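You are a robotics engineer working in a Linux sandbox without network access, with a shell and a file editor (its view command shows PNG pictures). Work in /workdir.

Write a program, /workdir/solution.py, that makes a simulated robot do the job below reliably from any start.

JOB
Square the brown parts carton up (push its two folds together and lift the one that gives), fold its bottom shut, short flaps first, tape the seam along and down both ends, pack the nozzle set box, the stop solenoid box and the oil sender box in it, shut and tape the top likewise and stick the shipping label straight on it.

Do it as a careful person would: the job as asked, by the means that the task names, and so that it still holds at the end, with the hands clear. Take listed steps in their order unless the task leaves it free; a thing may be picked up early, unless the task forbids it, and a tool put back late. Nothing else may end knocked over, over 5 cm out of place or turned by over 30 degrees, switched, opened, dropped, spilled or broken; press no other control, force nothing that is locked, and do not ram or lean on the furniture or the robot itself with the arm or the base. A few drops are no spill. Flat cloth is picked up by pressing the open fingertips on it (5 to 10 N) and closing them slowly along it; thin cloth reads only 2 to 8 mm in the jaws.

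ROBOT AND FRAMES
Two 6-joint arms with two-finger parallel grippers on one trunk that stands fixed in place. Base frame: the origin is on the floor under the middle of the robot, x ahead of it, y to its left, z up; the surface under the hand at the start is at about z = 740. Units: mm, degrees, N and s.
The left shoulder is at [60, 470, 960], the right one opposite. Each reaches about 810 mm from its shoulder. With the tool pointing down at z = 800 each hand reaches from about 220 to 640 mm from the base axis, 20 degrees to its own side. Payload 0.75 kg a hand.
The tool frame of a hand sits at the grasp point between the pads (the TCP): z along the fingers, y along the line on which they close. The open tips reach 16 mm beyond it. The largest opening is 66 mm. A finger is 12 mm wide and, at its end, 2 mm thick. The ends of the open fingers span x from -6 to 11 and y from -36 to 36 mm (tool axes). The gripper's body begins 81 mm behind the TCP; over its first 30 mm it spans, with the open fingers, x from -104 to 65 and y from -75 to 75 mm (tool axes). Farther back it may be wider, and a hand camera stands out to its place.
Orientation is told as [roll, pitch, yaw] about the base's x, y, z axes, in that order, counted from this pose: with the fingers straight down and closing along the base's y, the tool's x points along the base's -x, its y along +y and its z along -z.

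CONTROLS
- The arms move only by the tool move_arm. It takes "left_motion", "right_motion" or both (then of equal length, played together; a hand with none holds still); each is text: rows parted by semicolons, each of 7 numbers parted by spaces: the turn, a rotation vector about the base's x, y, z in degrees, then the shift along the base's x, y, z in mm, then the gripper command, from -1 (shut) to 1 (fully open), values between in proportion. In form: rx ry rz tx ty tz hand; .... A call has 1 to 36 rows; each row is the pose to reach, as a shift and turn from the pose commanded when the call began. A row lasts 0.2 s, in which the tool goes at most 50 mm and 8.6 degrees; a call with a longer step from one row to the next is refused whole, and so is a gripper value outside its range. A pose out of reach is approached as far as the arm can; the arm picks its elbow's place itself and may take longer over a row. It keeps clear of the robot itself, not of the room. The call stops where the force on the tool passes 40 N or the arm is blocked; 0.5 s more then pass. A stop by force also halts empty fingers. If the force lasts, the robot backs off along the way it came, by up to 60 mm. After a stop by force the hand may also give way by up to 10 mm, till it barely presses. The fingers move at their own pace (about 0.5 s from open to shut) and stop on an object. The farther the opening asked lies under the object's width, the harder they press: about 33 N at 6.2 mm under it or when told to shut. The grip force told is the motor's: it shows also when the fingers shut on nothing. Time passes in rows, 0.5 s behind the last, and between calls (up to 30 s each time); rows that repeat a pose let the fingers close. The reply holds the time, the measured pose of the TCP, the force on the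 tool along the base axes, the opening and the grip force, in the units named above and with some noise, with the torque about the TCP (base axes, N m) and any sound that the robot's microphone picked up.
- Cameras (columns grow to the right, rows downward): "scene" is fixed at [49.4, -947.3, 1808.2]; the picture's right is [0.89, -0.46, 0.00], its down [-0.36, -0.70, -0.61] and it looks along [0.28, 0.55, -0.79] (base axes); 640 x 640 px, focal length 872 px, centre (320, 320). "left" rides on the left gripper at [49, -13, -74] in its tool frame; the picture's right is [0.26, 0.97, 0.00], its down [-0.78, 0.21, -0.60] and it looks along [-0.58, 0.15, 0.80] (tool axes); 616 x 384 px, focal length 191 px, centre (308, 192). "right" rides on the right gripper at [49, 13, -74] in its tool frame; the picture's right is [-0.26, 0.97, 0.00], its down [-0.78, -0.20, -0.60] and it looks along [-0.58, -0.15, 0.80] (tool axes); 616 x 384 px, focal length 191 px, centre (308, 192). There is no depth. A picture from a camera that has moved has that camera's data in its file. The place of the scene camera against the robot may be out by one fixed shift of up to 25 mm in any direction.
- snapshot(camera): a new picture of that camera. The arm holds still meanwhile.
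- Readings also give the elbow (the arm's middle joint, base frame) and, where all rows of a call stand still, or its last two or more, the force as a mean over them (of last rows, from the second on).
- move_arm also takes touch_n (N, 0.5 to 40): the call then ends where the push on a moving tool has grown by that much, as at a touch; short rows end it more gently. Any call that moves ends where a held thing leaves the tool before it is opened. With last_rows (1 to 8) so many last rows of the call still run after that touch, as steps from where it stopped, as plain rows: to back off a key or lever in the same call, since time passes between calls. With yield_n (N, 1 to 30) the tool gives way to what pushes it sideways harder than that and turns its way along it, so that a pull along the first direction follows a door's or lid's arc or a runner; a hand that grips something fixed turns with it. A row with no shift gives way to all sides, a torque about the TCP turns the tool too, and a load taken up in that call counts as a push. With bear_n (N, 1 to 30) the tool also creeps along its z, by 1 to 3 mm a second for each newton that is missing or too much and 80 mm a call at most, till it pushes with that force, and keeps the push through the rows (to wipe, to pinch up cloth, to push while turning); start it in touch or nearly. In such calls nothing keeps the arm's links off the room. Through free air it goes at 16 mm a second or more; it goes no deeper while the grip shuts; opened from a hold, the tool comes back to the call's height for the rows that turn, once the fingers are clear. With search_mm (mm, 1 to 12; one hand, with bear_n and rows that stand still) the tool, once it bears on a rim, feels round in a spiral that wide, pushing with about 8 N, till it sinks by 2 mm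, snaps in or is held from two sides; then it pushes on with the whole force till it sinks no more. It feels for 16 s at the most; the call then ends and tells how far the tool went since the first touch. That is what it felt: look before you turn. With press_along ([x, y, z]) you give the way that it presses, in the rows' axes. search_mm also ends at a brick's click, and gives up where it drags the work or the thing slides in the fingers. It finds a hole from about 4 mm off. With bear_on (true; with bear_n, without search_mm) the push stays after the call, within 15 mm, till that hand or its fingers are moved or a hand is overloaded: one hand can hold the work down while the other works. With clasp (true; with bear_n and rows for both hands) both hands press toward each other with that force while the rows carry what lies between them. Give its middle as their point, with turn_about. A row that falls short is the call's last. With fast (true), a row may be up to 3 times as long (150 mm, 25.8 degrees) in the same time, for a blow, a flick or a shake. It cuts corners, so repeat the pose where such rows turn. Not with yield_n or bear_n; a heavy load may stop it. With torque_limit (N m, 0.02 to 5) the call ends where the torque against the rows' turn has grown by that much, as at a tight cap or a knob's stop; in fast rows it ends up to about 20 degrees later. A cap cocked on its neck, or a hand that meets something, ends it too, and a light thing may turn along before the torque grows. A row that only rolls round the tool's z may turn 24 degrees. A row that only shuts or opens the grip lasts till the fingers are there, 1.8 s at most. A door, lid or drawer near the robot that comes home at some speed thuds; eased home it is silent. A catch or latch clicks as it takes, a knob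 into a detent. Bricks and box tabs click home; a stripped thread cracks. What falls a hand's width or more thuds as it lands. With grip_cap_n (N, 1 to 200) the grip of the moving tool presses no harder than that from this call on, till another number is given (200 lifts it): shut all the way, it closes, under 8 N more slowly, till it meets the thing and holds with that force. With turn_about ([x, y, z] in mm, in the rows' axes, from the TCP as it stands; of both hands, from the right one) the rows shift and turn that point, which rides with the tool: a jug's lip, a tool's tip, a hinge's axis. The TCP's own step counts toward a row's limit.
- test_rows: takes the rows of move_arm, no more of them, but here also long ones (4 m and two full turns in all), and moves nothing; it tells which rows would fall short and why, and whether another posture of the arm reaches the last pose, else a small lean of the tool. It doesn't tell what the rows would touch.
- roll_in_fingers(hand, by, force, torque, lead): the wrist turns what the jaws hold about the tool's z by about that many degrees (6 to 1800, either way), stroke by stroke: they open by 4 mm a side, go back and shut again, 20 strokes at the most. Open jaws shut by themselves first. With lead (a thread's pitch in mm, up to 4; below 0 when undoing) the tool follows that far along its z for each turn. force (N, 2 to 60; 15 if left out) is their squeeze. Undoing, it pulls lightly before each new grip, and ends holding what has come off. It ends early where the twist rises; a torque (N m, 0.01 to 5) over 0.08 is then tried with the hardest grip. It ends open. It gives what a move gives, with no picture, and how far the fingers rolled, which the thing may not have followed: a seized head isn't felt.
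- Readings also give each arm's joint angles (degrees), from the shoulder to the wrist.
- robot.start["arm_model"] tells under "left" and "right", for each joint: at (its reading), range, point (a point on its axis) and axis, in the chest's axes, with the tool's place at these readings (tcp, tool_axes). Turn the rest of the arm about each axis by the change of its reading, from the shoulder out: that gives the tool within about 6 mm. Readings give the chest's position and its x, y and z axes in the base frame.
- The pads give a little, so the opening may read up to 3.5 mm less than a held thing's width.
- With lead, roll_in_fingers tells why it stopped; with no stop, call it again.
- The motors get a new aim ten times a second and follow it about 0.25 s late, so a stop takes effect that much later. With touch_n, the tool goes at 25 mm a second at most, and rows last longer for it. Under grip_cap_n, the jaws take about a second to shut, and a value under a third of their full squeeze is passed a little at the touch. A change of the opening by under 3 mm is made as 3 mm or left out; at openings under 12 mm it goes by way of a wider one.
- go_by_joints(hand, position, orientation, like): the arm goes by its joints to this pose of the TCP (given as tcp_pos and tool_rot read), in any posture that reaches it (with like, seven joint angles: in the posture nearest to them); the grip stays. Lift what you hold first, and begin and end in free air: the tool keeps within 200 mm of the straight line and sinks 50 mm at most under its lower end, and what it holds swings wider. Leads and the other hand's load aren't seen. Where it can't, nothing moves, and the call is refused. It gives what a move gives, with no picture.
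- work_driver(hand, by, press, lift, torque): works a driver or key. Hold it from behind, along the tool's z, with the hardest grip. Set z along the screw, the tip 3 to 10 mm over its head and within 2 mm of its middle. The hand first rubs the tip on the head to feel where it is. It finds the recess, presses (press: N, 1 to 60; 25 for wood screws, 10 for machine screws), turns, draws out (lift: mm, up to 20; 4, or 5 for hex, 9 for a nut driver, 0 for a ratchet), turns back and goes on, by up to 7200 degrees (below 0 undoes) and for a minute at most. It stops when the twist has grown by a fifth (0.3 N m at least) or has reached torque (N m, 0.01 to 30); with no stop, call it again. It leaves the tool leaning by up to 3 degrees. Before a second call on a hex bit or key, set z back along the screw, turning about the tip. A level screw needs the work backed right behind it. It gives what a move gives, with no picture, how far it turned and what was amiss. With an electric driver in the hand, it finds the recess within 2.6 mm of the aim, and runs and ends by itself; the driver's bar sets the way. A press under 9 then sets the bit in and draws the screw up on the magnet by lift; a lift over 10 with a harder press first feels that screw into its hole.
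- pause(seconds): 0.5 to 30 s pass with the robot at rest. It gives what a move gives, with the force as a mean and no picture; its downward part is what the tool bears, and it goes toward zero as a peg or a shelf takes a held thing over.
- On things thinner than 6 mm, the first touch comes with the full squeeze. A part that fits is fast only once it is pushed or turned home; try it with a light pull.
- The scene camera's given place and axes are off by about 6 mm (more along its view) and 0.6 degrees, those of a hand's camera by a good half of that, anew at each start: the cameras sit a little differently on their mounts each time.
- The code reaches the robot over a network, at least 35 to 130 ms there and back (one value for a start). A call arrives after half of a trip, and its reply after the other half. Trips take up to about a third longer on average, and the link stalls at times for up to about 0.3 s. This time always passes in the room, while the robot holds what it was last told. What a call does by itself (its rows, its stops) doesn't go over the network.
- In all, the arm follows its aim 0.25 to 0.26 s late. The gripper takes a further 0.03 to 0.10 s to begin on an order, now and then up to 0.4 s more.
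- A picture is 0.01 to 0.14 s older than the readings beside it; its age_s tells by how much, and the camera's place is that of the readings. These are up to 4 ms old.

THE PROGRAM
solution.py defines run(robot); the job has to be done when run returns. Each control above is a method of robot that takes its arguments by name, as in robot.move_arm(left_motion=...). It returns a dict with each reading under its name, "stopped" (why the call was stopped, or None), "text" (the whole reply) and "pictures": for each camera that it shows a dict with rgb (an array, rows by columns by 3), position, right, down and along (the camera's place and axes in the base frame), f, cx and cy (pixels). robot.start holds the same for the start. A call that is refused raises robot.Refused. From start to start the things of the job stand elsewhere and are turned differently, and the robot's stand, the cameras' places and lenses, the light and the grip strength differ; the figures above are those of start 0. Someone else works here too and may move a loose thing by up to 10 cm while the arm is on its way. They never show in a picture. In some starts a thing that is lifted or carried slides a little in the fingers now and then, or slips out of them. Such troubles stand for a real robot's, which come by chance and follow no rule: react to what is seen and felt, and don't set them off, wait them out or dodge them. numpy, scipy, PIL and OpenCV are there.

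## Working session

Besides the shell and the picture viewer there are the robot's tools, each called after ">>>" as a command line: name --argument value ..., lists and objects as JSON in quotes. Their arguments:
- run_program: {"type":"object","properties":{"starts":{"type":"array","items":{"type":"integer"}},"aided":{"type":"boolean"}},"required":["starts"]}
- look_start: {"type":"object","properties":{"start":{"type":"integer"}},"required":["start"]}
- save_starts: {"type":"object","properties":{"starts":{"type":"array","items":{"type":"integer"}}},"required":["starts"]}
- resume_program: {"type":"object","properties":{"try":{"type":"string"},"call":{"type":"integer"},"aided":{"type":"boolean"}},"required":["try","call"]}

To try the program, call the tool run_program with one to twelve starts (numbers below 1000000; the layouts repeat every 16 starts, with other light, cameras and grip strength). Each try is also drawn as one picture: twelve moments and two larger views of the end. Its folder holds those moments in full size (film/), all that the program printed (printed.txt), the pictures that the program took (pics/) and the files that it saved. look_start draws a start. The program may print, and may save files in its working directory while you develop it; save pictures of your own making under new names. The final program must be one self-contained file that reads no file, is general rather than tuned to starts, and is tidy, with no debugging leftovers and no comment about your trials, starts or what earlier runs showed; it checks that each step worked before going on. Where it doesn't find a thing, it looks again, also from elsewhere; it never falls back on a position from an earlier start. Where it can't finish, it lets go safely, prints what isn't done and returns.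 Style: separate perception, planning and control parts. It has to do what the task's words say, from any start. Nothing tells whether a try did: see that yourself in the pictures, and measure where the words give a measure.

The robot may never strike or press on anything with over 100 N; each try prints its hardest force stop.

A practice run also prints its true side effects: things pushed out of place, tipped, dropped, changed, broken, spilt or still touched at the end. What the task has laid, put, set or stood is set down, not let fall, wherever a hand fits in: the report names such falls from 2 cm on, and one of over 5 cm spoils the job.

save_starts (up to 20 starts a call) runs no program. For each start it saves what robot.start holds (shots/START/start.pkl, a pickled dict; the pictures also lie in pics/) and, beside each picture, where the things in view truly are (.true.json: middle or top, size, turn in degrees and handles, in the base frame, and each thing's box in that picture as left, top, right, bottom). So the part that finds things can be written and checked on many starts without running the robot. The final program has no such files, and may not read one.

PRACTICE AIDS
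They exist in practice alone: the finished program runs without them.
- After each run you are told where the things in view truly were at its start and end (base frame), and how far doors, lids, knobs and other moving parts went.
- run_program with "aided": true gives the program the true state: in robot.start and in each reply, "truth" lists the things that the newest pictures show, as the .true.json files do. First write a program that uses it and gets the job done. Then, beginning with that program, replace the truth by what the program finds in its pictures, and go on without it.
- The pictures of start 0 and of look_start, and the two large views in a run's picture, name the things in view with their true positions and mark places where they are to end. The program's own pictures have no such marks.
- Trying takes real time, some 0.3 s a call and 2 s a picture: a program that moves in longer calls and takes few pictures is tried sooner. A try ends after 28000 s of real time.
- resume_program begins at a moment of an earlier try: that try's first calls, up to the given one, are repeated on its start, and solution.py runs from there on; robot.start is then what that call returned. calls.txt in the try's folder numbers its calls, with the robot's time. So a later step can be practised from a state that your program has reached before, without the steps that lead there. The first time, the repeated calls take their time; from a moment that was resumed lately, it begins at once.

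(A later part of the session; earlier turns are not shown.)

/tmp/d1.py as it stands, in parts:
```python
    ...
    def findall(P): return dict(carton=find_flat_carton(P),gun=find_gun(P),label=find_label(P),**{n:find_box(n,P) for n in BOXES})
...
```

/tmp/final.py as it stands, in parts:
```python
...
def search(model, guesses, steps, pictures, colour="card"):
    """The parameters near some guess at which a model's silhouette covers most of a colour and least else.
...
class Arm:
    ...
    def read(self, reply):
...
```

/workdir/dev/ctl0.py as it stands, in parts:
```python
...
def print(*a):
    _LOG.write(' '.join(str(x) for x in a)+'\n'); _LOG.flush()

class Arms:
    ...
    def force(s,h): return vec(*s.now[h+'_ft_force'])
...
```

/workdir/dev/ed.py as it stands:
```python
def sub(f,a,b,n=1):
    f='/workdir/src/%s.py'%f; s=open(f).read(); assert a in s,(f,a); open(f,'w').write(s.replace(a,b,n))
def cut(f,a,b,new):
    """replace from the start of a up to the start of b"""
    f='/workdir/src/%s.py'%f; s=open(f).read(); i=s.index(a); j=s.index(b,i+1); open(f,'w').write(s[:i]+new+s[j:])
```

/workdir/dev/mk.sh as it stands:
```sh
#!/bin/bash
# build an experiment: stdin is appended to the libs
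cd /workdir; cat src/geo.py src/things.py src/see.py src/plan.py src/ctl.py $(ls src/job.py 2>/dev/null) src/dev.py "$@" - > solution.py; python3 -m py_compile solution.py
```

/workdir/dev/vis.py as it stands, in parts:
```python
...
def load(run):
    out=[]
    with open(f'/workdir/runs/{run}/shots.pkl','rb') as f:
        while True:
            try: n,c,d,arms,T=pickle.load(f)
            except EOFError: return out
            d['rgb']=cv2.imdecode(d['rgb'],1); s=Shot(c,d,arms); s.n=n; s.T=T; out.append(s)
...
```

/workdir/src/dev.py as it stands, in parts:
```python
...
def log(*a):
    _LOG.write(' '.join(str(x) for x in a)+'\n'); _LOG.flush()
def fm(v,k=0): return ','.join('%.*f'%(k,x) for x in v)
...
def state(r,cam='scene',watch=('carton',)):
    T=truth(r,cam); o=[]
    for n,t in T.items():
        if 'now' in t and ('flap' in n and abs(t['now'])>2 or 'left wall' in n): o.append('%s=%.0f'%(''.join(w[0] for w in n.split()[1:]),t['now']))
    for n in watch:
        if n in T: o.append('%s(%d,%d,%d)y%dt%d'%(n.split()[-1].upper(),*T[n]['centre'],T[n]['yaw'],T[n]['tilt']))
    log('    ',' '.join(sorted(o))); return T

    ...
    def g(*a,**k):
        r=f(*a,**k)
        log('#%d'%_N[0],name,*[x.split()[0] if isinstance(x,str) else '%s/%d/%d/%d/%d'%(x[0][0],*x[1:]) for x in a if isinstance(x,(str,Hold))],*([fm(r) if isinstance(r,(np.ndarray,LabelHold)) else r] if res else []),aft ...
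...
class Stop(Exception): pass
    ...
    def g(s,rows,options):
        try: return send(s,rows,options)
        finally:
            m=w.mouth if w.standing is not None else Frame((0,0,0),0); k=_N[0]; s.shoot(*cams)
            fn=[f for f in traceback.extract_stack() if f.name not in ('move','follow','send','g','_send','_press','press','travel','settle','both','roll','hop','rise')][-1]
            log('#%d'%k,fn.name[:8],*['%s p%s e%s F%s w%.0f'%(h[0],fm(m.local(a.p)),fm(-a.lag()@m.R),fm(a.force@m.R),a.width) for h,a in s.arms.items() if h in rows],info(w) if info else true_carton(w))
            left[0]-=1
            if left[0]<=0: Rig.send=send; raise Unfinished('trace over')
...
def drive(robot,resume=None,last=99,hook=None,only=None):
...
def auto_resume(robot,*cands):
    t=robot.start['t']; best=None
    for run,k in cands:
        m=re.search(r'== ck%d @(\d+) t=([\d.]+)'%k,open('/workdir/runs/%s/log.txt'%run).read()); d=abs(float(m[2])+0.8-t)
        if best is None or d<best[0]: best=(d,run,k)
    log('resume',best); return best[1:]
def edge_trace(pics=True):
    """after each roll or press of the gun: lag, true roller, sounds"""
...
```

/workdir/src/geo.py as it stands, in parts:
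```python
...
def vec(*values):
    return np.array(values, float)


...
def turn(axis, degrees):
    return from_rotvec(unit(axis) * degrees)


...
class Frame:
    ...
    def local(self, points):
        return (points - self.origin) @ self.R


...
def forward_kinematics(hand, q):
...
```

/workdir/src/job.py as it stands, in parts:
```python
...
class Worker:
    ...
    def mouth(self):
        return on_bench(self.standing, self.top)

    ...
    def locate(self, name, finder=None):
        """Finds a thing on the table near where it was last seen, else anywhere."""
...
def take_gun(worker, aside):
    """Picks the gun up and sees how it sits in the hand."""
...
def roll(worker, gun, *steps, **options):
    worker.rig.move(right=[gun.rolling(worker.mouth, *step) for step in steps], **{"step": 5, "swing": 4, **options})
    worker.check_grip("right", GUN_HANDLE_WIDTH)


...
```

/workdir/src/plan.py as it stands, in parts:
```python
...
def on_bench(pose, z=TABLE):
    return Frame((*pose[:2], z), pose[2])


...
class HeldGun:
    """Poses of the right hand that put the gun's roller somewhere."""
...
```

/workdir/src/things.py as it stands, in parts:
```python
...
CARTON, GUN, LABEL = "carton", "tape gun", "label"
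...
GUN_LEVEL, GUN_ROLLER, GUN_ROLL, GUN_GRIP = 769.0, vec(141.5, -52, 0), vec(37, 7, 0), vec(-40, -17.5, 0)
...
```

```bash
cd /workdir; grep -n "" src/plan.py | sed -n '/The tape gun\|class HeldGun/,/label/p' | head -150; grep -n "GUN" src/things.py
```

```text
455:class HeldGun:
456:    """Poses of the right hand that put the gun's roller somewhere."""
457:
458:    def __init__(self, slip, aside=0.0):
459:        origin, self.axes = gun_in_hand(slip)
460:        self.roller, self.aside = origin + self.axes @ GUN_ROLLER, aside
461:
462:    def hand_pose(self, roller, axes):
463:        R = axes @ self.axes.T
464:        return roller - R @ self.roller, R, 0
465:
466:    def rolling(self, mouth, along, height, lean, swing=0.0):
467:        """The roller over the seam, the handle leaning away from the robot by `lean`.
468:
469:        Leant the other way, the gun's weight twists the wrist and takes the roller to the right."""
470:        return self.hand_pose(mouth.at(along, self.aside + np.interp(lean, (-45, 0), (WRIST_TWIST, 0)), height),
471:                              turn(Z, mouth.yaw + swing) @ np.column_stack([-Z, X, -Y]) @ turn(Z, -lean))
472:
473:    def beside(self, mouth, level=TABLE + 125):
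474:        """Upright to the right of the carton, where the gun can be turned low over the table."""
475:        p, R, opening = self.rolling(mouth, 20, level - mouth.origin[2], 0)
476:        return p - 190 * mouth.y, R, opening
477:
478:    def through_straight_wrist(self, mouth, along, height):
479:        """Poses that lean the gun towards the robot through the one pose at which the wrist can turn over."""
480:        def bend(v):
481:            q = inverse_kinematics("right", *self.rolling(mouth, along, height, *v)[:2])
482:            return q[4] * cos(q[3]), q[4] * sin(q[3])
483:
484:        lean, swing = least_squares(bend, (-45, 0)).x
485:        return [self.rolling(mouth, along, height, lean + more, swing) for more in (15, 4, -4, -12)]
486:
487:
488:def gun_showings(mouth):
489:    """For the left camera to see the gun's face against the table, and then its edge along the seam: the gun's
490:    ways there, and the camera's places."""
491:    gun = HeldGun(np.zeros(6))
492:    face = [gun.hand_pose(vec(616, -251, 864), turn(Z, 35))]
493:    edge = [gun.beside(mouth), gun.beside(mouth, mouth.origin[2] + 75), gun.rolling(mouth, 95, 75, 0)]
494:    return [(face, viewpoint("left", (490, -260, 860), -70, 40, 420)),
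495:            (edge, viewpoint("left", mouth.at(105, 0, 130), mouth.yaw - 8, 50, 270))]
496:
497:
498:def tape_views(mouth):
499:    """Pairs of poses from which both ends of the carton and its seam are seen."""
500:    near_end, far_end = mouth.at(-HALF_LENGTH, 0, -40), mouth.at(HALF_LENGTH, 0, -40)
501:    return [dict(left=viewpoint("left", near_end, -60, 25, 370), right=viewpoint("right", far_end, 95, 35, 260)),
502:            dict(left=viewpoint("left", near_end, -20, 35, 260), right=viewpoint("right", far_end, 115, 40, 300))]
503:
504:
505:# ======================================================================================
506:# Planning: turning the carton over, and packing it
507:# ======================================================================================
508:
509:def clasper(bench, hand, along, height, gap, turned):
510:    """A shut hand, nearly level, on its own side wall. Both roll together to turn the carton end over end."""
511:    side = -MIRROR[hand]
512:    R = tool_axes(-side * bench.y * cos(5) - Z * sin(5), side * bench.x)
513:    R = turn(R[:, 2], -side * (turned + 12)) @ R
514:    return bench.at(along, side * gap, height) - 3 * R[:, 0], R, 0
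515:
516:
517:def end_grip(bench, depth, rise=0.0, pitch=0.0, opening=0.0):
518:    """The right hand astride the upper end wall of the tipped carton, `depth` past the flap's edge."""
519:    p = bench.at(depth - 118, 0, 2 * HALF_LENGTH + HALF_CARD + rise)
520:    return p, turn(bench.y, pitch) @ tool_axes(bench.x, -Z), opening
521:
522:
523:def upright_grip(pose, lift, opening=0.0):
524:    """That same grip once the carton stands on its bottom."""
525:    return on_bench(pose, UPRIGHT_TOP).at(HALF_LENGTH, 0, -19 + lift), facing(pose[2] + 90), opening
526:
527:
528:def righting_way(bench, goal):
529:    return [end_grip(bench, 82, 45), end_grip(bench, 110, 95, 35), end_grip(bench, 170, 65, 75),
530:            upright_grip(goal, 55), upright_grip(goal, 15)]
531:
532:
533:# The boxes lie side by side across the carton. For each: how far along it, and how far the hand leans to get there.
534:PLACES = {"nozzle set box": (-57, 22), "stop solenoid box": (53, -22), "oil sender box": (-3, 0)}
535:PACKING_PITCH = -10
536:
537:
538:def packing_hold(name, pose, room):
539:    """The best way for the left hand to take a box such that it fits into the carton with it, and its cost."""
540:    holds = [Hold("left", *values, BOXES[name][1] / 6) for values in product((0, 180), PACKING_PITCH + vec(0, 7, -7), ROLLS)]
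541:    return cheapest(holds, lambda hold: 0.7 * abs(hold.pitch - PACKING_PITCH) + 0.7 * abs(hold.roll),
542:                    lambda hold: grip_cost(name, pose, hold, room))
543:
544:
545:def in_carton(name, mouth, hold, lift, opening=0.0):
546:    """The last of the way down is along the fingers, which keeps the hand's body off the short flap's edge."""
547:    along, lean = PLACES[name]
548:    pose = (*mouth.at(along + sin(lean) * np.clip(lift, 0, 45), 0)[:2], mouth.yaw + 90)
549:    lift += 4 * HALF_CARD + BOXES[name][2] / 2 * abs(sin(lean))
550:    return box_grip(name, pose, Hold("left", 0, PACKING_PITCH, lean, hold.offset), lift=lift, opening=opening)
551:
552:
553:def inside_view(mouth):
554:    return viewpoint("left", mouth.at(0, 0, -60), mouth.yaw - 90, -8, 330)
555:
556:
557:def standing_obstacle(pose):
558:    return Obstacle(pose, (-106, 106), (-140, 140), UPTURNED_TOP)
559:
560:
561:# ======================================================================================
562:# Planning: the label
11:CARTON, GUN, LABEL = "carton", "tape gun", "label"
14:GUN_LEVEL, GUN_ROLLER, GUN_ROLL, GUN_GRIP = 769.0, vec(141.5, -52, 0), vec(37, 7, 0), vec(-40, -17.5, 0)
15:GUN_HANDLE_WIDTH, GUN_TAIL, GUN_NOSE = 24.0, -128.0, 150.0
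81:GUN_PARTS = [("blue", block((-153, -23), (-30, -5), (-15, 15))),
82:             ("card", rod(GUN_ROLL - 24 * Z, GUN_ROLL + 24 * Z, 54.5, 20)),
84:GUN_PLATE = np.array([(x, y, z) for x, y in ((-39, -34), (142, -52), (147, -45), (70, 26), (-39, 22))
89:    return on_table(GUN_PARTS, *v, GUN_LEVEL)
95:    return on_table([(colour, placed(solid, 0, over)) for colour, solid in GUN_PARTS + [(None, GUN_PLATE)]], *v, GUN_LEVEL - 2)
101:    return slip[:3] - axes @ GUN_GRIP - TIP * Z, axes
105:    return [(colour, placed(solid, *gun_in_hand(slip))) for colour, solid in GUN_PARTS + [(None, GUN_PLATE)]]
```

```bash
cd /workdir; sed -n '/^def over_far_edge/,/^class HeldGun/p' src/plan.py; sed -n '/Planning: taping/,/^def over_far_edge/p' src/plan.py | head -60; dev/mk.sh <<'EOF'
def run(robot):
    edge_trace()
    def f(w):
        w.locate(GUN)
        gun = take_gun(w, 0)
        for stretch in (tape_far_end, tape_far_half, tape_near_half):
            stretch(w, gun)
            state(w.rig)
    drive(robot,resume=auto_resume(robot,('160_start128',14),('160_start129',14)),last=14,only=[f])
EOF
```

```text
def over_far_edge(berth):
    """Off the far wall and down on to the top, passing the edge wider by `berth`."""
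    top, landing = 22 + berth / 2, 92 - berth / 2
    return (100 + berth, 5, 10), (100 + berth, top, 5), (landing + 2, top - 2, 0), (landing, -3, 0), (landing - 27, -3, 0)


def cutting_way(along, height):
    """From the end of the strip: the gun tilts on to its blade and leaves the wall."""
    return (along, height - 3, -44), (along - 4, height - 9, -32), (along - 41, height - 21, -24)


def gun_grip(pose, back=0.0, lift=0.0, opening=50.0):
    R = facing(pose[2], 34)
    return on_bench(pose, GUN_LEVEL + lift).place(GUN_GRIP) + (TIP - back) * R[:, 2], R, opening


def handy(pose):
    """The gun's pose, turned about its handle just enough that the wrist never straightens on the way down to it."""
    def turned(angle):
        about = Frame(on_bench(pose).place(GUN_GRIP), pose[2] + angle)
        return vec(*about.place(-GUN_GRIP)[:2], about.yaw)

    def awkwardness(angle):
        joints = np.abs([inverse_kinematics("right", *gun_grip(turned(angle), lift=lift)[:2]) for lift in range(-10, 121, 10)])
        return 10 * max(0.0, 7 - joints[:, 4].min()) + 3 * max(0.0, joints[:, 5].max() - 166)

    return turned(cheapest(range(-16, 17, 2), abs, awkwardness)[0])


def is_handy(pose, room):
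    """Whether the gun, lying the right way up, can be taken in the grip in which it is used."""
    grips = [gun_grip(handy(pose), back) for back in (0, 60)]
    return max(strain("right", grip) + crowding(hand_points(grip), room, 5) for grip in grips) < 40


def tail_grip(pose, side, lean, back=0.0):
    """Across the end of the handle. Once the gun hangs from there, its plate is towards the back of the hand."""
    swing, pitch, roll = lean
    R = turn(on_bench(pose).x, roll) @ facing(pose[2] + 90 - 90 * side + swing, pitch)
    level = GUN_LEVEL - TIP - 2 + 2 * side + 20 * abs(sin(roll))
    return on_bench(pose, level).at(GUN_TAIL, side * GUN_GRIP[1]) - back * R[:, 2], R, 50


def tail_lean(pose, side, room):
    def trouble(lean):
        grips = [tail_grip(pose, side, lean, back) for back in (0, 60)]
        return sum(strain("right", grip) + 2 * crowding(hand_points(grip), room, 10) for grip in grips)

    leans = product((-20, 0, 20), range(-30, 31, 10), range(-30, 31, 10))
    return cheapest(leans, lambda lean: 0.5 * abs(lean[0]) + 0.2 * abs(lean[1] + 10) + 0.4 * abs(lean[2]), trouble)[0]


def laying_way(spot):
    """The hanging gun meets the table with its nose, and the hand draws the handle back and down round that."""
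    def pose(rise):
        R = facing(spot[2], 8 + 0.45 * rise)
        return on_bench(spot).at(GUN_NOSE - length * cos(rise), GUN_GRIP[1], length * sin(rise)) + TIP * R[:, 2], R, 0

    length = GUN_NOSE - GUN_TAIL
    return [pose(rise) for rise in (90, 75, 60, 45, 30, 15, 5)]


def gun_parking(pose, space):
    """The nearest place to the right at which the gun is out of the way."""
    spots = [pose - (0, shift, 0) for shift in range(40, 301, 20)]
    return next((spot for spot in spots if not in_the_way(GUN, spot, space, 35)), spots[-1])


class HeldGun:
```

>>> resume_program --try "160_start128" --call 423 --aided true

```text
start 128: the program ran to its end; ended at 809 s after 50 calls; force stops 0; side effects: pk carton front top is still touched; pk gun is still touched; picture: runs/161_start128/film.png
truly, at the start (base frame, mm): brown parts carton middle [366.0, -256.0, 742.0], turned -79.0 degrees; nozzle set box middle [282.0, 13.0, 756.0], turned -82.0 degrees; brown parts carton inside top [322.0, -265.0, 813.0], turned -79.0 degrees; stop solenoid box middle [376.0, 9.0, 762.0], turned -95.0 degrees; oil sender box middle [370.0, 155.0, 760.0], turned -25.0 degrees; shipping label middle [541.0, 13.0, 815.0], turned -116.0 degrees; brown parts carton back wall middle [392.0, -394.0, 751.0], turned to 178.0 degrees (shut 90.0, open 0.0); brown parts carton back bottom flap middle [307.0, -410.0, 751.0], turned to 0.0 degrees (shut 90.0, open 0.0); brown parts carton right wall middle [397.0, -424.0, 744.0], turned to 2.0 degrees (shut 90.0, open 0.0); label feeder middle [571.0, -1.0, 777.0], turned -116.0 degrees; brown parts carton right bottom flap middle [316.0, -439.0, 744.0], turned to -0.0 degrees (shut 90.0, open 0.0);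 brown parts carton back top flap middle [477.0, -378.0, 751.0], turned to 0.0 degrees (shut 90.0, open 0.0); brown parts carton right top flap middle [478.0, -408.0, 744.0], turned to -0.0 degrees (shut 90.0, open 0.0); blue tape gun middle [451.0, -584.0, 769.0], turned -2.0 degrees; brown parts carton front bottom flap middle [281.0, -272.0, 742.0], turned to 0.0 degrees (shut 90.0, open 0.0); brown parts carton left wall middle [360.0, -227.0, 748.0], turned to 2.0 degrees (shut 90.0, open 0.0)
truly, at the end (base frame, mm): shipping label middle [541.0, 13.0, 815.0], turned -116.0 degrees; brown parts carton front top flap middle [368.0, -46.0, 843.0], turned to 90.3 degrees (shut 90.0, open 0.0); brown parts carton right top flap middle [419.0, -106.0, 839.0], turned to 90.0 degrees (shut 90.0, open 0.0); blue tape gun middle [214.0, -11.0, 969.0], turned -25.0 degrees; brown parts carton back top flap middle [344.0, -126.0, 869.0], turned to 42.9 degrees (shut 90.0, open 0.0); brown parts carton left top flap middle [297.0, -55.0, 839.0], turned to 90.0 degrees (shut 90.0, open 0.0); brown parts carton right wall middle [453.0, -118.0, 792.0], turned to 87.3 degrees (shut 90.0, open 0.0); brown parts carton back wall middle [335.0, -149.0, 792.0], turned to 92.7 degrees (shut 90.0, open 0.0); brown parts carton left wall middle [263.0, -44.0, 792.0], turned to 87.3 degrees (shut 90.0, open 0.0); label feeder middle [571.0, -1.0, 777.0], turned -116.0 degrees
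truly, parts that move: brown parts carton back wall turns from 90 (shut) to 0 (open) degrees: 178 at the start, 45 to 178 on the way, 92.7 at the end; brown parts carton back bottom flap turns from 90 (shut) to 0 (open) degrees: 0 at the start, 0 to 90.5 on the way, 90 at the end; brown parts carton right wall turns from 90 (shut) to 0 (open) degrees: 2 at the start, 2 to 135 on the way, 87.3 at the end; brown parts carton right bottom flap turns from 90 (shut) to 0 (open) degrees: -0 at the start, -0 to 172 on the way, 89.7 at the end; brown parts carton back top flap turns from 90 (shut) to 0 (open) degrees: 0 at the start, -116.5 to 90.3 on the way, 42.9 at the end; brown parts carton right top flap turns from 90 (shut) to 0 (open) degrees: -0 at the start, -0 to 130.2 on the way, 90 at the end; brown parts carton front bottom flap turns from 90 (shut) to 0 (open) degrees: 0 at the start, 0 to 90.5 on the way, 90 at the end; brown parts carton left wall turns from 90 (shut) to 0 (open) degrees: 2 at the start, 2 to 135 on the way, 87.3 at the end
```

```bash
cd /workdir; cat runs/161_start128/log.txt | cut -c1-200; sed -n '/^def edge_trace/,$p' src/dev.py | tail -8; grep -n "ALONG_NEAR_HALF\|ROUND_NEAR_EDGE\|NEAR_WALL\|WRIST_TWIST" src/plan.py; ls runs/161_start128/pics | head -50
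```

```text
resume (0.4999999999998863, '160_start128', 14)
== ck14 @423 t=710.6 f
#427 locate tape 463,-586,-2 err 4,0,1
#431 glance tape right 463,-585,-3 err 4,1,-0
#446 find_held_gun -0,2,2,0,1,1 
#450 press l lag14 depth14 F18
  ROLL 78,-12 lag -7,1 > 111,13,-20l1 
  SND#454 rip
  ROLL 78,-12 lag -4,-1 > 110,17,-20l-0 R
     btf=89 ftf=90 ltf=90 rtf=90
  ROLL 65,-3 lag -11,-2 > 111,17,-9l-12 
  ROLL 57,-3 lag -2,-21 > 58,15,13l-1 
  ROLL 25,-3 lag -2,-21 > 26,17,13l-0 
     btf=89 ftf=90 ltf=90 rtf=90
#467 press l lag14 depth14 F14
  SND#468 snap
  ROLL -92,-19 lag -2,-8 > -64,2,11l-61 
     btf=43 ftf=90 lw=87 rtf=90
== ck15 @473 t=809.0 END
    global roll
    roll0=roll
    def roll(w,gun,*steps,**o):
        n=len(w.rig.sounds); roll0(w,gun,*steps,**o)
        if o.get('free'): return
        if pics: w.rig.shoot('scene')
        g=gun_truth(w).split()
        log('  ROLL %s lag %s > %s %s'%(fm(steps[-1][:2]),fm((w.right.lag()@w.mouth.R)[::2]),g[1]+g[2] if g else '',''.join(x[0].upper() for x in w.rig.sounds[n:])))
381:ALONG_NEAR_HALF = (32, -8, -50), (15, -8, -50), (-5, -16, -50), (-30, -20, -50), (-92, -19, -50)
382:ROUND_NEAR_EDGE = (-108, -16, -50), (-118, -9, -53), (-126, 0, -56)
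383:NEAR_WALL, NEAR_LEAN, WRIST_TWIST = -117, -58, 9
470:        return self.hand_pose(mouth.at(along, self.aside + np.interp(lean, (-45, 0), (WRIST_TWIST, 0)), height),
473_scene.json
473_scene.png
475_left.json
475_left.png
476_right.json
476_right.png
477_scene.json
477_scene.png
480_right.json
480_right.png
481_scene.json
481_scene.png
488_left.json
488_left.png
489_scene.json
489_scene.png
495_left.json
495_left.png
496_scene.json
496_scene.png
503_scene.json
503_scene.png
505_scene.json
505_scene.png
506_scene.json
506_scene.png
508_scene.json
508_scene.png
511_scene.json
511_scene.png
513_scene.json
513_scene.png
514_scene.json
514_scene.png
522_scene.json
522_scene.png
523_scene.json
523_scene.png
```

```bash
cd /workdir; cat > /tmp/t.py <<'EOF'
import sys,cv2,numpy as np
run=sys.argv[1]; ids=sys.argv[2].split(','); x0,y0,x1,y1=map(int,sys.argv[3].split(','))
ims=[]
for i in ids:
    im=cv2.imread(f'runs/{run}/pics/{i}_scene.png')[y0:y1,x0:x1]; im=cv2.resize(im,None,fx=520/(x1-x0),fy=520/(x1-x0),interpolation=cv2.INTER_CUBIC); cv2.putText(im,i,(5,20),0,0.7,(0,0,255),2); ims.append(im)
while len(ims)%3: ims.append(ims[0]*0)
cv2.imwrite('/tmp/m.png',np.vstack([np.hstack(ims[i:i+3]) for i in range(0,len(ims),3)]))
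EOF
python3 /tmp/t.py 161_start128 503,505,506,508,511,523 130,130,370,370
```

```text
(no output)
```

View /tmp/m.png

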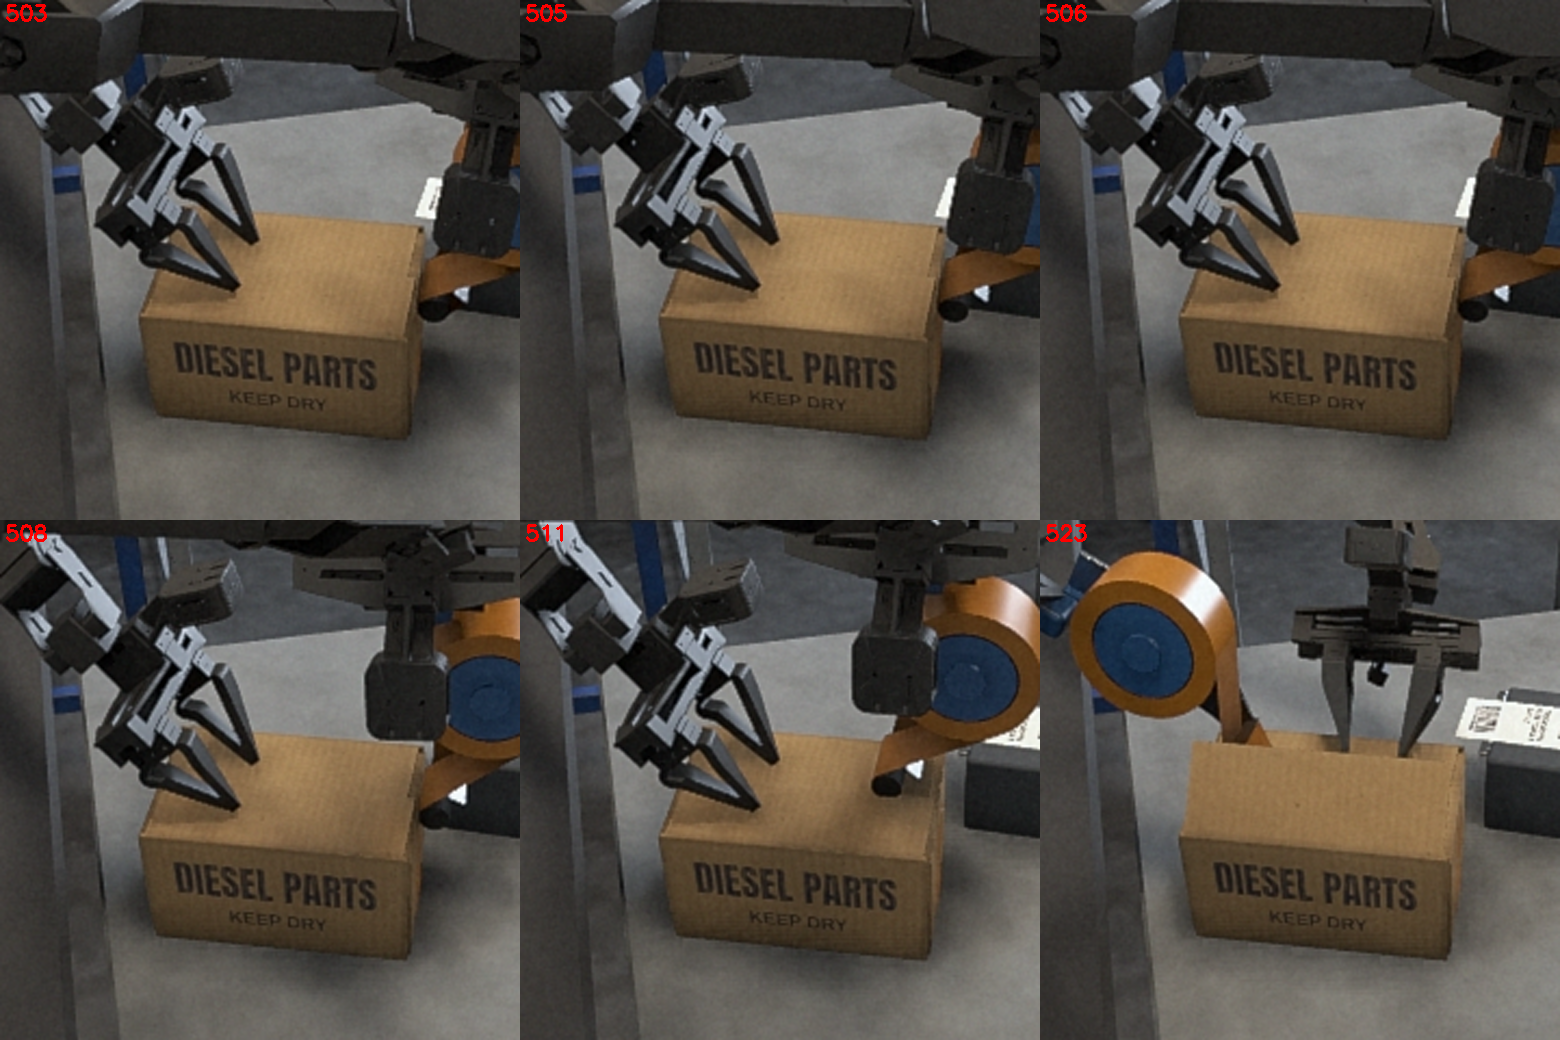

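```bash
cd /workdir; cat > /tmp/caught.py <<'EOF'
import re,glob,os
for f in sorted(glob.glob('runs/1[3-6][0-9]_start*/log.txt')):
    L=open(f).read().split('\n')
    ps=[(i,int(re.match(r'#(\d+)',l)[1])) for i,l in enumerate(L) if re.match(r'#\d+ press l lag14',l)]
    out=[]
    for (i,a),(j,b) in zip(ps,ps[1:]):
        if b-a>20: continue
        s=' '.join('%d:%s'%(int(re.search(r'SND#(\d+)',l)[1])-a,''.join(w[0].upper() for w in re.findall('rip|snap|thud',l))) for l in L[i:j] if 'SND' in l)
        if any('ROLL' in l for l in L[i:j]): s+=' (traced)'
        out.append('[%d] %s'%(b-a,s))
    odd=[o for o in out if not re.match(r'\[[78]\] 2:R+ 3:R+ 4:R+$',o)]
    if odd and 'traced' not in ''.join(odd): print(f[5:-8],len(out),odd)
EOF
python3 /tmp/caught.py | cut -c1-170
```

```text
140_start46 2 ['[7] 2:RR 3:RRR 4:R 7:R']
140_start51 2 ['[7] 2:RR 3:RR 4:R 6:R']
144_start54 4 ['[9] 2:RR 3:R 5:R', '[7] 2:RR', '[7] 2:RR 3:RRR 4:R 5:R']
144_start57 4 ['[8] 3:R 4:R']
151_start73 2 ['[7] 2:RR 3:RR 4:R 5:R']
158_start106 2 ['[7] 2:RSRSR 3:RR 4:R']
158_start111 2 ['[9] 2:RR 3:R 4:R 5:R 6:R']
158_start114 2 ['[7] 2:RR 3:RR 4:R 7:R']
158_start120 2 ['[7] 2:RR 3:RR 4:R 7:R']
160_start128 2 ['[10] 3:R']
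160_start129 5 ['[7] 2:RR', '[7] 2:RRR 3:RR 4:R 5:R', '[9] 2:RR']
160_start138 2 ['[7] 2:RR 3:RR 4:R 7:R']
160_start139 2 ['[9] 2:RR 3:R 4:R 5:R 6:R']
```

```bash
cd /workdir; python3 /tmp/t.py 161_start128 506,508,511,513,514,522 250,190,370,310; sed -n '/ck5 /,/ck6 /p' runs/160_start129/log.txt | cut -c1-150
```

```text
== ck5 @144 t=207.8 tape_seam
#148 locate tape 496,-514,351 err 1,-4,1
#152 glance tape right 497,-514,350 err 2,-4,-0
#170 find_held_gun 0,3,4,-0,4,-1 
#174 press l lag14 depth14 F14
  SND#176 rip, rip
  SND#177 rip, rip
  SND#178 rip, rip
#181 press l lag14 depth14 F15
  SND#184 snap
  SND#185 rip, rip, rip, rip, rip
  SND#186 rip
  SND#188 rip
#190 press r lag10 depth20 F10
  SND#192 rip, snap
#213 locate tape 515,-519,342,1 err 3,-3,-1
#217 sees_standing 356,-67,-20,106,106,90,122 true 352,-65,-22 b90 f90 l96 r95 w87
#221 locate tape 515,-519,342 err 3,-3,-1
#225 glance tape right 515,-520,342 err 3,-4,-1
#245 find_held_gun -2,3,2,-0,1,-1 
#249 press l lag14 depth14 F15
  SND#251 rip, rip
#256 press l lag14 depth14 F19
  SND#257 snap, rip
  SND#260 rip, rip, rip
  SND#261 rip
  SND#264 rip
#264 press r lag10 depth23 F8
  SND#265 rip
  SND#266 snap
#287 locate tape 524,-518,344,1 err 1,-4,1
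#291 sees_standing 358,-69,-20,84,106,94,136 true 354,-68,-22 b90 f90 l96 r95 w87
#295 locate tape 524,-518,344 err 1,-4,1
#299 glance tape right 525,-518,343 err 2,-4,0
#319 find_held_gun 1,3,3,-0,3,-1 
#323 press l lag14 depth14 F17
  SND#325 rip, rip, rip
  SND#326 rip, rip
  SND#327 rip
  SND#328 rip
#330 press l lag14 depth14 F17
  SND#334 rip, rip, rip, rip, rip
  SND#335 rip
  SND#337 rip
#338 press r lag10 depth23 F9
  SND#339 rip
  SND#340 snap
#361 locate tape 532,-514,344,1 err 2,-4,1
#365 sees_standing 360,-71,-20,83,84,98,135 true 356,-69,-22 b90 f90 l96 r95 w87
#376 is_taped True 
== ck6 @376 t=659.3 tip_over
```

View /tmp/m.png

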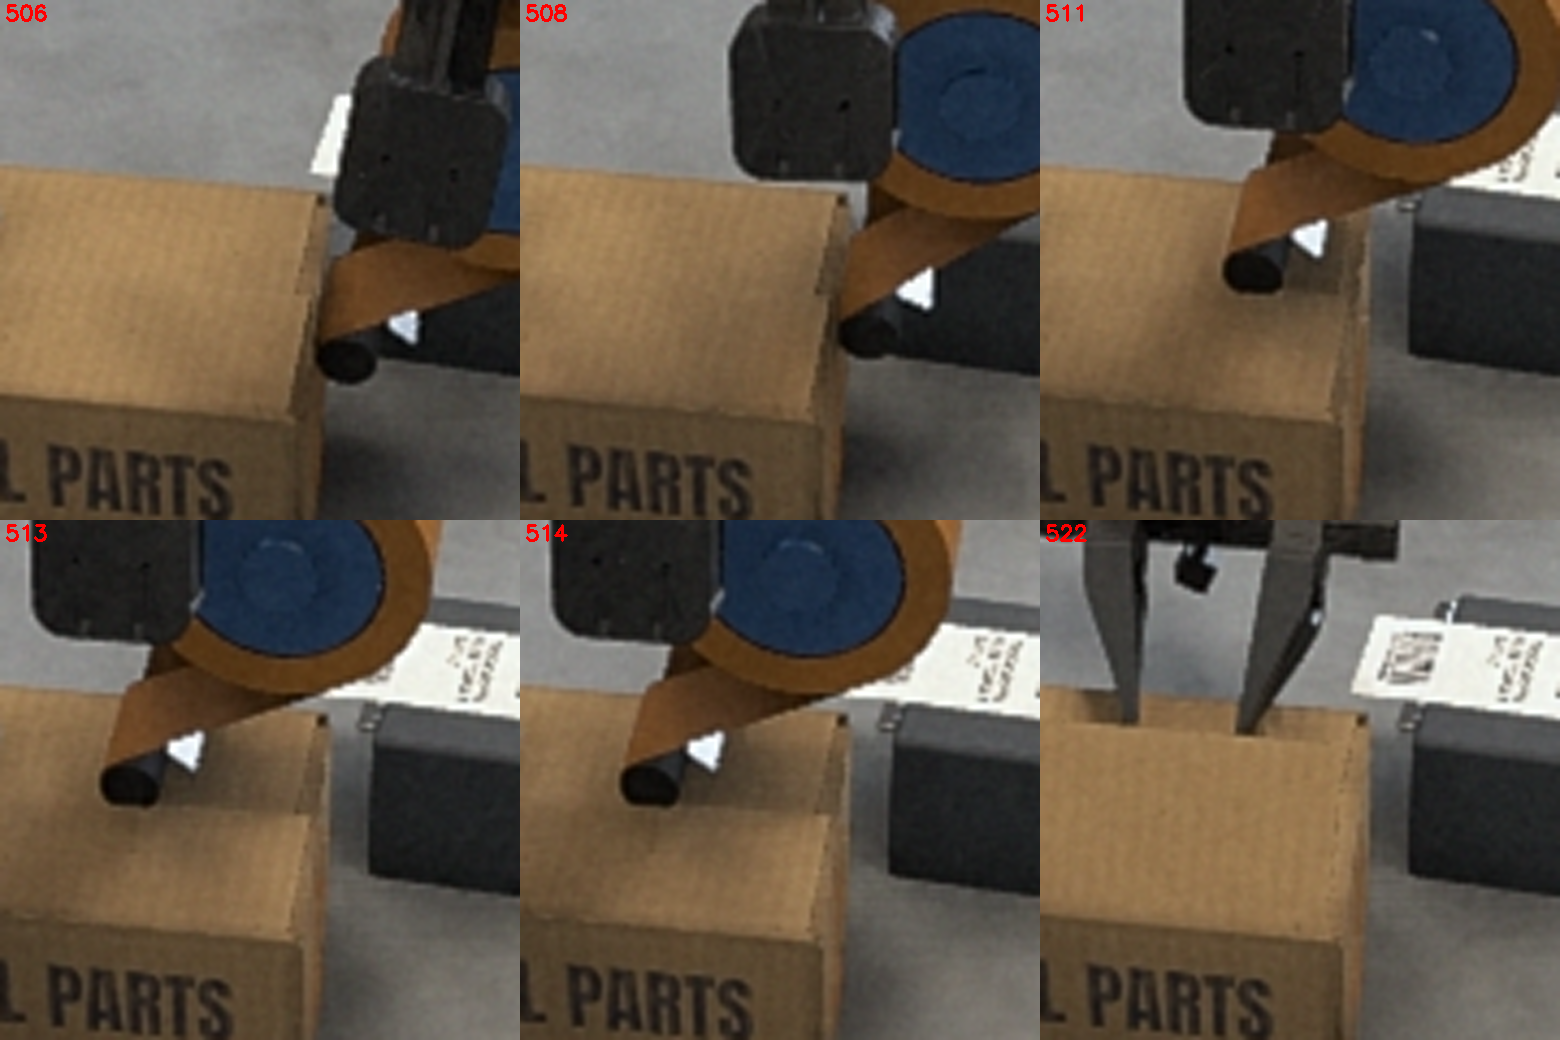

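```bash
cd /workdir; python3 - <<'EOF'
exec(open('/workdir/dev/ed.py').read())
sub('dev',"g[1]+g[2] if g else ''","g[1]+g[2]+g[3] if g else ''")
EOF
dev/mk.sh <<'EOF'
def run(robot):
    edge_trace()
    def f(w):
        w.locate(GUN)
        gun = take_gun(w, 0)
        for stretch in (tape_far_end, tape_far_half):
            stretch(w, gun)
        log(fm(w.right.joints), fm(w.right.goal_joints), fm(w.right.force))
        for h in (1,5,9,13,17,21,25):
            roll(w,gun,(25,h,0)); log('   F',fm(w.right.force@w.mouth.R), TRUTH['blue tape gun'].get('tilt'), TRUTH['blue tape gun'].get('yaw'))
    drive(robot,resume=auto_resume(robot,('160_start128',14),('160_start129',14)),last=14,only=[f])
EOF
```

```text
(no output)
```

>>> resume_program --try "160_start128" --call 423 --aided true

```text
start 128: the program ran to its end; ended at 780 s after 52 calls; force stops 0; side effects: pk carton front top is still touched; pk gun is still touched; picture: runs/162_start128/film.png
truly, at the start (base frame, mm): brown parts carton middle [366.0, -256.0, 742.0], turned -79.0 degrees; nozzle set box middle [282.0, 13.0, 756.0], turned -82.0 degrees; brown parts carton inside top [322.0, -265.0, 813.0], turned -79.0 degrees; stop solenoid box middle [376.0, 9.0, 762.0], turned -95.0 degrees; oil sender box middle [370.0, 155.0, 760.0], turned -25.0 degrees; shipping label middle [541.0, 13.0, 815.0], turned -116.0 degrees; brown parts carton back wall middle [392.0, -394.0, 751.0], turned to 178.0 degrees (shut 90.0, open 0.0); brown parts carton back bottom flap middle [307.0, -410.0, 751.0], turned to 0.0 degrees (shut 90.0, open 0.0); brown parts carton right wall middle [397.0, -424.0, 744.0], turned to 2.0 degrees (shut 90.0, open 0.0); label feeder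 middle [571.0, -1.0, 777.0], turned -116.0 degrees; brown parts carton right bottom flap middle [316.0, -439.0, 744.0], turned to -0.0 degrees (shut 90.0, open 0.0); brown parts carton back top flap middle [477.0, -378.0, 751.0], turned to 0.0 degrees (shut 90.0, open 0.0); brown parts carton right top flap middle [478.0, -408.0, 744.0], turned to -0.0 degrees (shut 90.0, open 0.0); blue tape gun middle [451.0, -584.0, 769.0], turned -2.0 degrees; brown parts carton front bottom flap middle [281.0, -272.0, 742.0], turned to 0.0 degrees (shut 90.0, open 0.0); brown parts carton left wall middle [360.0, -227.0, 748.0], turned to 2.0 degrees (shut 90.0, open 0.0)
truly, at the end (base frame, mm): shipping label middle [541.0, 13.0, 815.0], turned -116.0 degrees; brown parts carton left top flap middle [298.0, -56.0, 839.0], turned to 90.0 degrees (shut 90.0, open 0.0); brown parts carton back top flap middle [349.0, -116.0, 843.0], turned to 90.3 degrees (shut 90.0, open 0.0); brown parts carton front top flap middle [369.0, -47.0, 843.0], turned to 90.4 degrees (shut 90.0, open 0.0); blue tape gun middle [429.0, -108.0, 1013.0], turned -155.0 degrees; brown parts carton left wall middle [264.0, -44.0, 792.0], turned to 87.3 degrees (shut 90.0, open 0.0); brown parts carton back wall middle [335.0, -149.0, 792.0], turned to 92.7 degrees (shut 90.0, open 0.0); brown parts carton right top flap middle [420.0, -107.0, 839.0], turned to 90.0 degrees (shut 90.0, open 0.0); brown parts carton right wall middle [454.0, -119.0, 792.0], turned to 87.3 degrees (shut 90.0, open 0.0); label feeder middle [571.0, -1.0, 777.0], turned -116.0 degrees
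truly, parts that move: brown parts carton back wall turns from 90 (shut) to 0 (open) degrees: 178 at the start, 92.7 to 178 on the way, 92.7 at the end; brown parts carton back bottom flap turns from 90 (shut) to 0 (open) degrees: 0 at the start, 0 to 0 on the way, 0 at the end; brown parts carton right wall turns from 90 (shut) to 0 (open) degrees: 2 at the start, 2 to 87.3 on the way, 87.3 at the end; brown parts carton right bottom flap turns from 90 (shut) to 0 (open) degrees: -0 at the start, -0 to 89.7 on the way, 89.7 at the end; brown parts carton back top flap turns from 90 (shut) to 0 (open) degrees: 0 at the start, 0 to 90.3 on the way, 90.3 at the end; brown parts carton right top flap turns from 90 (shut) to 0 (open) degrees: -0 at the start, -0 to 90 on the way, 90 at the end; brown parts carton front bottom flap turns from 90 (shut) to 0 (open) degrees: 0 at the start, 0 to 90 on the way, 90 at the end; brown parts carton left wall turns from 90 (shut) to 0 (open) degrees: 2 at the start, 2 to 87.3 on the way, 87.3 at the end
```

```bash
cd /workdir; cat runs/162_start128/log.txt | cut -c1-200; grep -h "ROLL 25,-3\|ROLL 65,-3" runs/1[45]*/log.txt | head -30
```

```text
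resume (0.4999999999998863, '160_start128', 14)
== ck14 @423 t=710.6 f
#427 locate tape 463,-586,-2 err 4,0,1
#431 glance tape right 463,-585,-3 err 4,1,-0
#450 find_held_gun -2,3,2,-1,1,1 
#454 press l lag14 depth14 F21
  SND#456 rip, rip
  ROLL 78,-12 lag -7,3 > 113,-2,-21l0s-1 RR
  SND#458 rip, rip
  ROLL 65,-3 lag -1,-13 > 59,-5,12l1s0 RR
  SND#460 rip
  ROLL 25,-3 lag -2,-13 > 20,-5,12l1s0 R
36,5,103,49,35,115 37,6,103,49,34,114 5,2,4
  ROLL 25,1 lag 1,-9 > 19,-7,12l1s1 
   F -1,-1,-5 89 -166.0
  ROLL 25,5 lag 2,-7 > 17,-8,14l1s1 
   F -1,-1,-8 89 -160.0
  ROLL 25,9 lag 1,-6 > 18,-5,16l1s0 
   F 0,-2,-7 89 -158.0
  ROLL 25,13 lag 1,-4 > 18,-7,19l1s1 
   F -2,-0,-8 89 -155.0
  ROLL 25,17 lag 1,-2 > 17,-7,21l1s1 
   F -1,-1,-7 89 -156.0
  ROLL 25,21 lag 1,-1 > 17,-7,24l1s1 
   F -0,-0,-8 89 -153.0
  ROLL 25,25 lag 1,-1 > 18,-5,28l1s1 
   F -0,1,-7 89 -155.0
== ck15 @475 t=780.1 END
  ROLL 65,-3 lag -2,-15 > 61,-3,12l1 RR
  ROLL 25,-3 lag -2,-15 > 22,-3,12l1 R
  ROLL 65,-3 lag -0,-16 > 55,3,12l1 RR
  ROLL 25,-3 lag 0,-17 > 14,3,12l1 R
```

```bash
cd /workdir; for r in 161 162; do echo == $r; sed -n '431,456p' runs/${r}_start128/calls.txt | cut -c1-150; done; sed -n '/    def travel/,/    def settle/p' src/ctl.py
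```

```text
== 161
431 719.7 s snapshot
432 721.7 s move_arm
433 723.3 s move_arm
434 725.3 s move_arm
435 727.9 s move_arm
436 730.7 s move_arm
437 733.7 s move_arm
438 733.8 s snapshot
439 734.0 s snapshot
440 736.1 s move_arm
441 744.0 s move_arm
442 744.8 s move_arm
443 746.0 s move_arm
444 748.4 s move_arm
445 748.5 s snapshot
446 748.6 s snapshot
447 750.4 s move_arm
448 751.3 s move_arm
449 753.1 s move_arm
450 754.9 s move_arm
451 757.1 s move_arm
452 761.7 s move_arm
453 761.8 s snapshot
454 767.0 s move_arm
455 767.1 s snapshot
456 767.2 s snapshot
== 162
431 719.4 s snapshot
432 721.3 s move_arm
433 722.1 s move_arm
434 722.9 s move_arm
435 723.7 s move_arm
436 724.5 s move_arm
437 726.1 s move_arm
438 728.1 s move_arm
439 731.0 s move_arm
440 734.0 s move_arm
441 737.0 s move_arm
442 737.1 s snapshot
443 737.2 s snapshot
444 739.3 s move_arm
445 747.2 s move_arm
446 748.0 s move_arm
447 749.2 s move_arm
448 751.6 s move_arm
449 751.6 s snapshot
450 751.8 s snapshot
451 753.5 s move_arm
452 754.3 s move_arm
453 756.1 s move_arm
454 757.9 s move_arm
455 760.3 s move_arm
456 764.9 s move_arm
    def travel(self, left=None, right=None, pace=1.0):
        """A move through free air in which every joint turns evenly."""
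        ends = {name: end for name, end in (("left", left), ("right", right)) if end is not None}
        lines, n = {}, 1
        for name, end in ends.items():
            first = self.arms[name].goal_joints
            lines[name] = first, easy_joints(name, end[0], end[1]) - first
            poses = [forward_kinematics(name, first + lines[name][1] * k / 12) for k in range(13)]
            n = max(n, *(steps_needed(a, b, pace * 44 / 12, pace * 7.6 / 12) for a, b in zip(poses, poses[1:])))
        return self.follow({name: [(*forward_kinematics(name, first + change * k / n), ends[name][2])
                                   for k in range(1, n + 1)] for name, (first, change) in lines.items()}, True)

    def settle(self, tolerance=1.5, **poses):
```

```bash
cd /workdir; cat dev/vis.py | head -40; cat > /tmp/g.py <<'EOF'
import sys
exec(open('/workdir/dev/vis.py').read())
for run,k,slip in (('161_start128',14,(0,2,2,0,1,1)),('162_start128',14,(-2,3,2,-1,1,1))):
    d=pickle.load(open(f'runs/{run}/ck{k}.pkl','rb')); m=on_bench(d['standing'],d['top']); gun=HeldGun(vec(*slip)); print(run)
    f=open(f'runs/{run}/shots.pkl','rb')
    while True:
        try: n,c,dd,arms,T=pickle.load(f)
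        except EOFError: break
        g=T.get('blue tape gun')
        if not g or 'handles' not in g or n<436: continue
        p,R=forward_kinematics('right',arms['right'][0]+d['rig'].right.offsets)[:2]
        cc=m.local(vec(*g['centre'])); dv=m.local(vec(*g['handles'][0]))-cc
        lean=math.degrees(math.atan2(dv[0],dv[2]))+10.66; side=math.degrees(math.asin(dv[1]/94.6))
        G=turn(X,-side)@np.column_stack([-Z,X,-Y])@turn(Z,-lean)
        print(n,c,'read',m.local(p+R@gun.roller).round(),'true',(cc+G@GUN_ROLLER).round(),'l%.0f s%.1f'%(lean,side),'handle',m.local(vec(*g['handles'][0])).round(),'tcp',m.local(p).round(),'yaw',g['yaw'],g['tilt'],'w%.1f'%arms['right'][1],(arms['right'][0]).round())
EOF
python3 /tmp/g.py
```

```text
import pickle,json,glob,sys,time,os
for _n in ('geo','things','see','plan'): exec(compile(open('/workdir/src/%s.py'%_n).read(),_n+'.py','exec'))
np.set_printoptions(precision=1,suppress=True,linewidth=170)
def load(run):
    out=[]
    with open(f'/workdir/runs/{run}/shots.pkl','rb') as f:
        while True:
            try: n,c,d,arms,T=pickle.load(f)
            except EOFError: return out
            d['rgb']=cv2.imdecode(d['rgb'],1); s=Shot(c,d,arms); s.n=n; s.T=T; out.append(s)
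def alltruth(S):
    T={}
    for s in S: T.update(s.T)
    return T
def draw(P,parts,err=None,scale=1,hid=True,im=None,col=None):
    if im is None:
        im=cv2.resize(P.rgb[:,:,::-1].clip(0,255).astype(np.uint8),None,fx=scale,fy=scale,interpolation=cv2.INTER_CUBIC)
        if hid:
            cs,_=cv2.findContours(P.hidden,cv2.RETR_LIST,cv2.CHAIN_APPROX_SIMPLE); cv2.drawContours(im,[(c*scale).astype(np.int32) for c in cs],-1,(255,0,255),1)
    if parts:
        a,b,bl,pts,nr,cols=outline_samples(P,parts,err,3)
        for c in set(cols):
            k=cols==c; off,seen=edge_offsets(P,c,pts[k],nr[k],3)
            for p,o,s in zip(pts[k],off,seen):
                if np.abs(p).max()<3000: cv2.circle(im,tuple(pixel((p+.5)*scale-.5).tolist()),10,col or ((0,255,0) if abs(o)<2.5 else (0,0,255) if s else (255,128,0)),-1,cv2.LINE_AA,4)
    return im
def tile(ims,cols,out='/tmp/m.png',scale=1):
    h=max(i.shape[0] for i in ims); w=max(i.shape[1] for i in ims)
    ims=[np.pad(i,((0,h-i.shape[0]),(0,w-i.shape[1]),(0,0))) for i in ims]
    while len(ims)%cols: ims.append(ims[0]*0)
    im=np.vstack([np.hstack(ims[i:i+cols]) for i in range(0,len(ims),cols)])
    cv2.imwrite(out,cv2.resize(im,None,fx=scale,fy=scale,interpolation=cv2.INTER_AREA))
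pv=lambda t:vec(*t['centre'][:2],t['yaw'])
def ck(run,i):
    import types
    exec(compile(open('/workdir/src/ctl.py').read(),'ctl.py','exec'),globals())
    M=sys.modules['sol']=types.ModuleType('sol')
    for k,c in list(globals().items()):
        if isinstance(c,type): setattr(M,k,c)
    return types.SimpleNamespace(**pickle.load(open(f'/workdir/runs/{run}/ck{i}.pkl','rb')))Traceback (most recent call last):
  File "/tmp/g.py", line 4, in <module>
    d=pickle.load(open(f'runs/{run}/ck{k}.pkl','rb')); m=on_bench(d['standing'],d['top']); gun=HeldGun(vec(*slip)); print(run)
ModuleNotFoundError: No module named 'sol'
```

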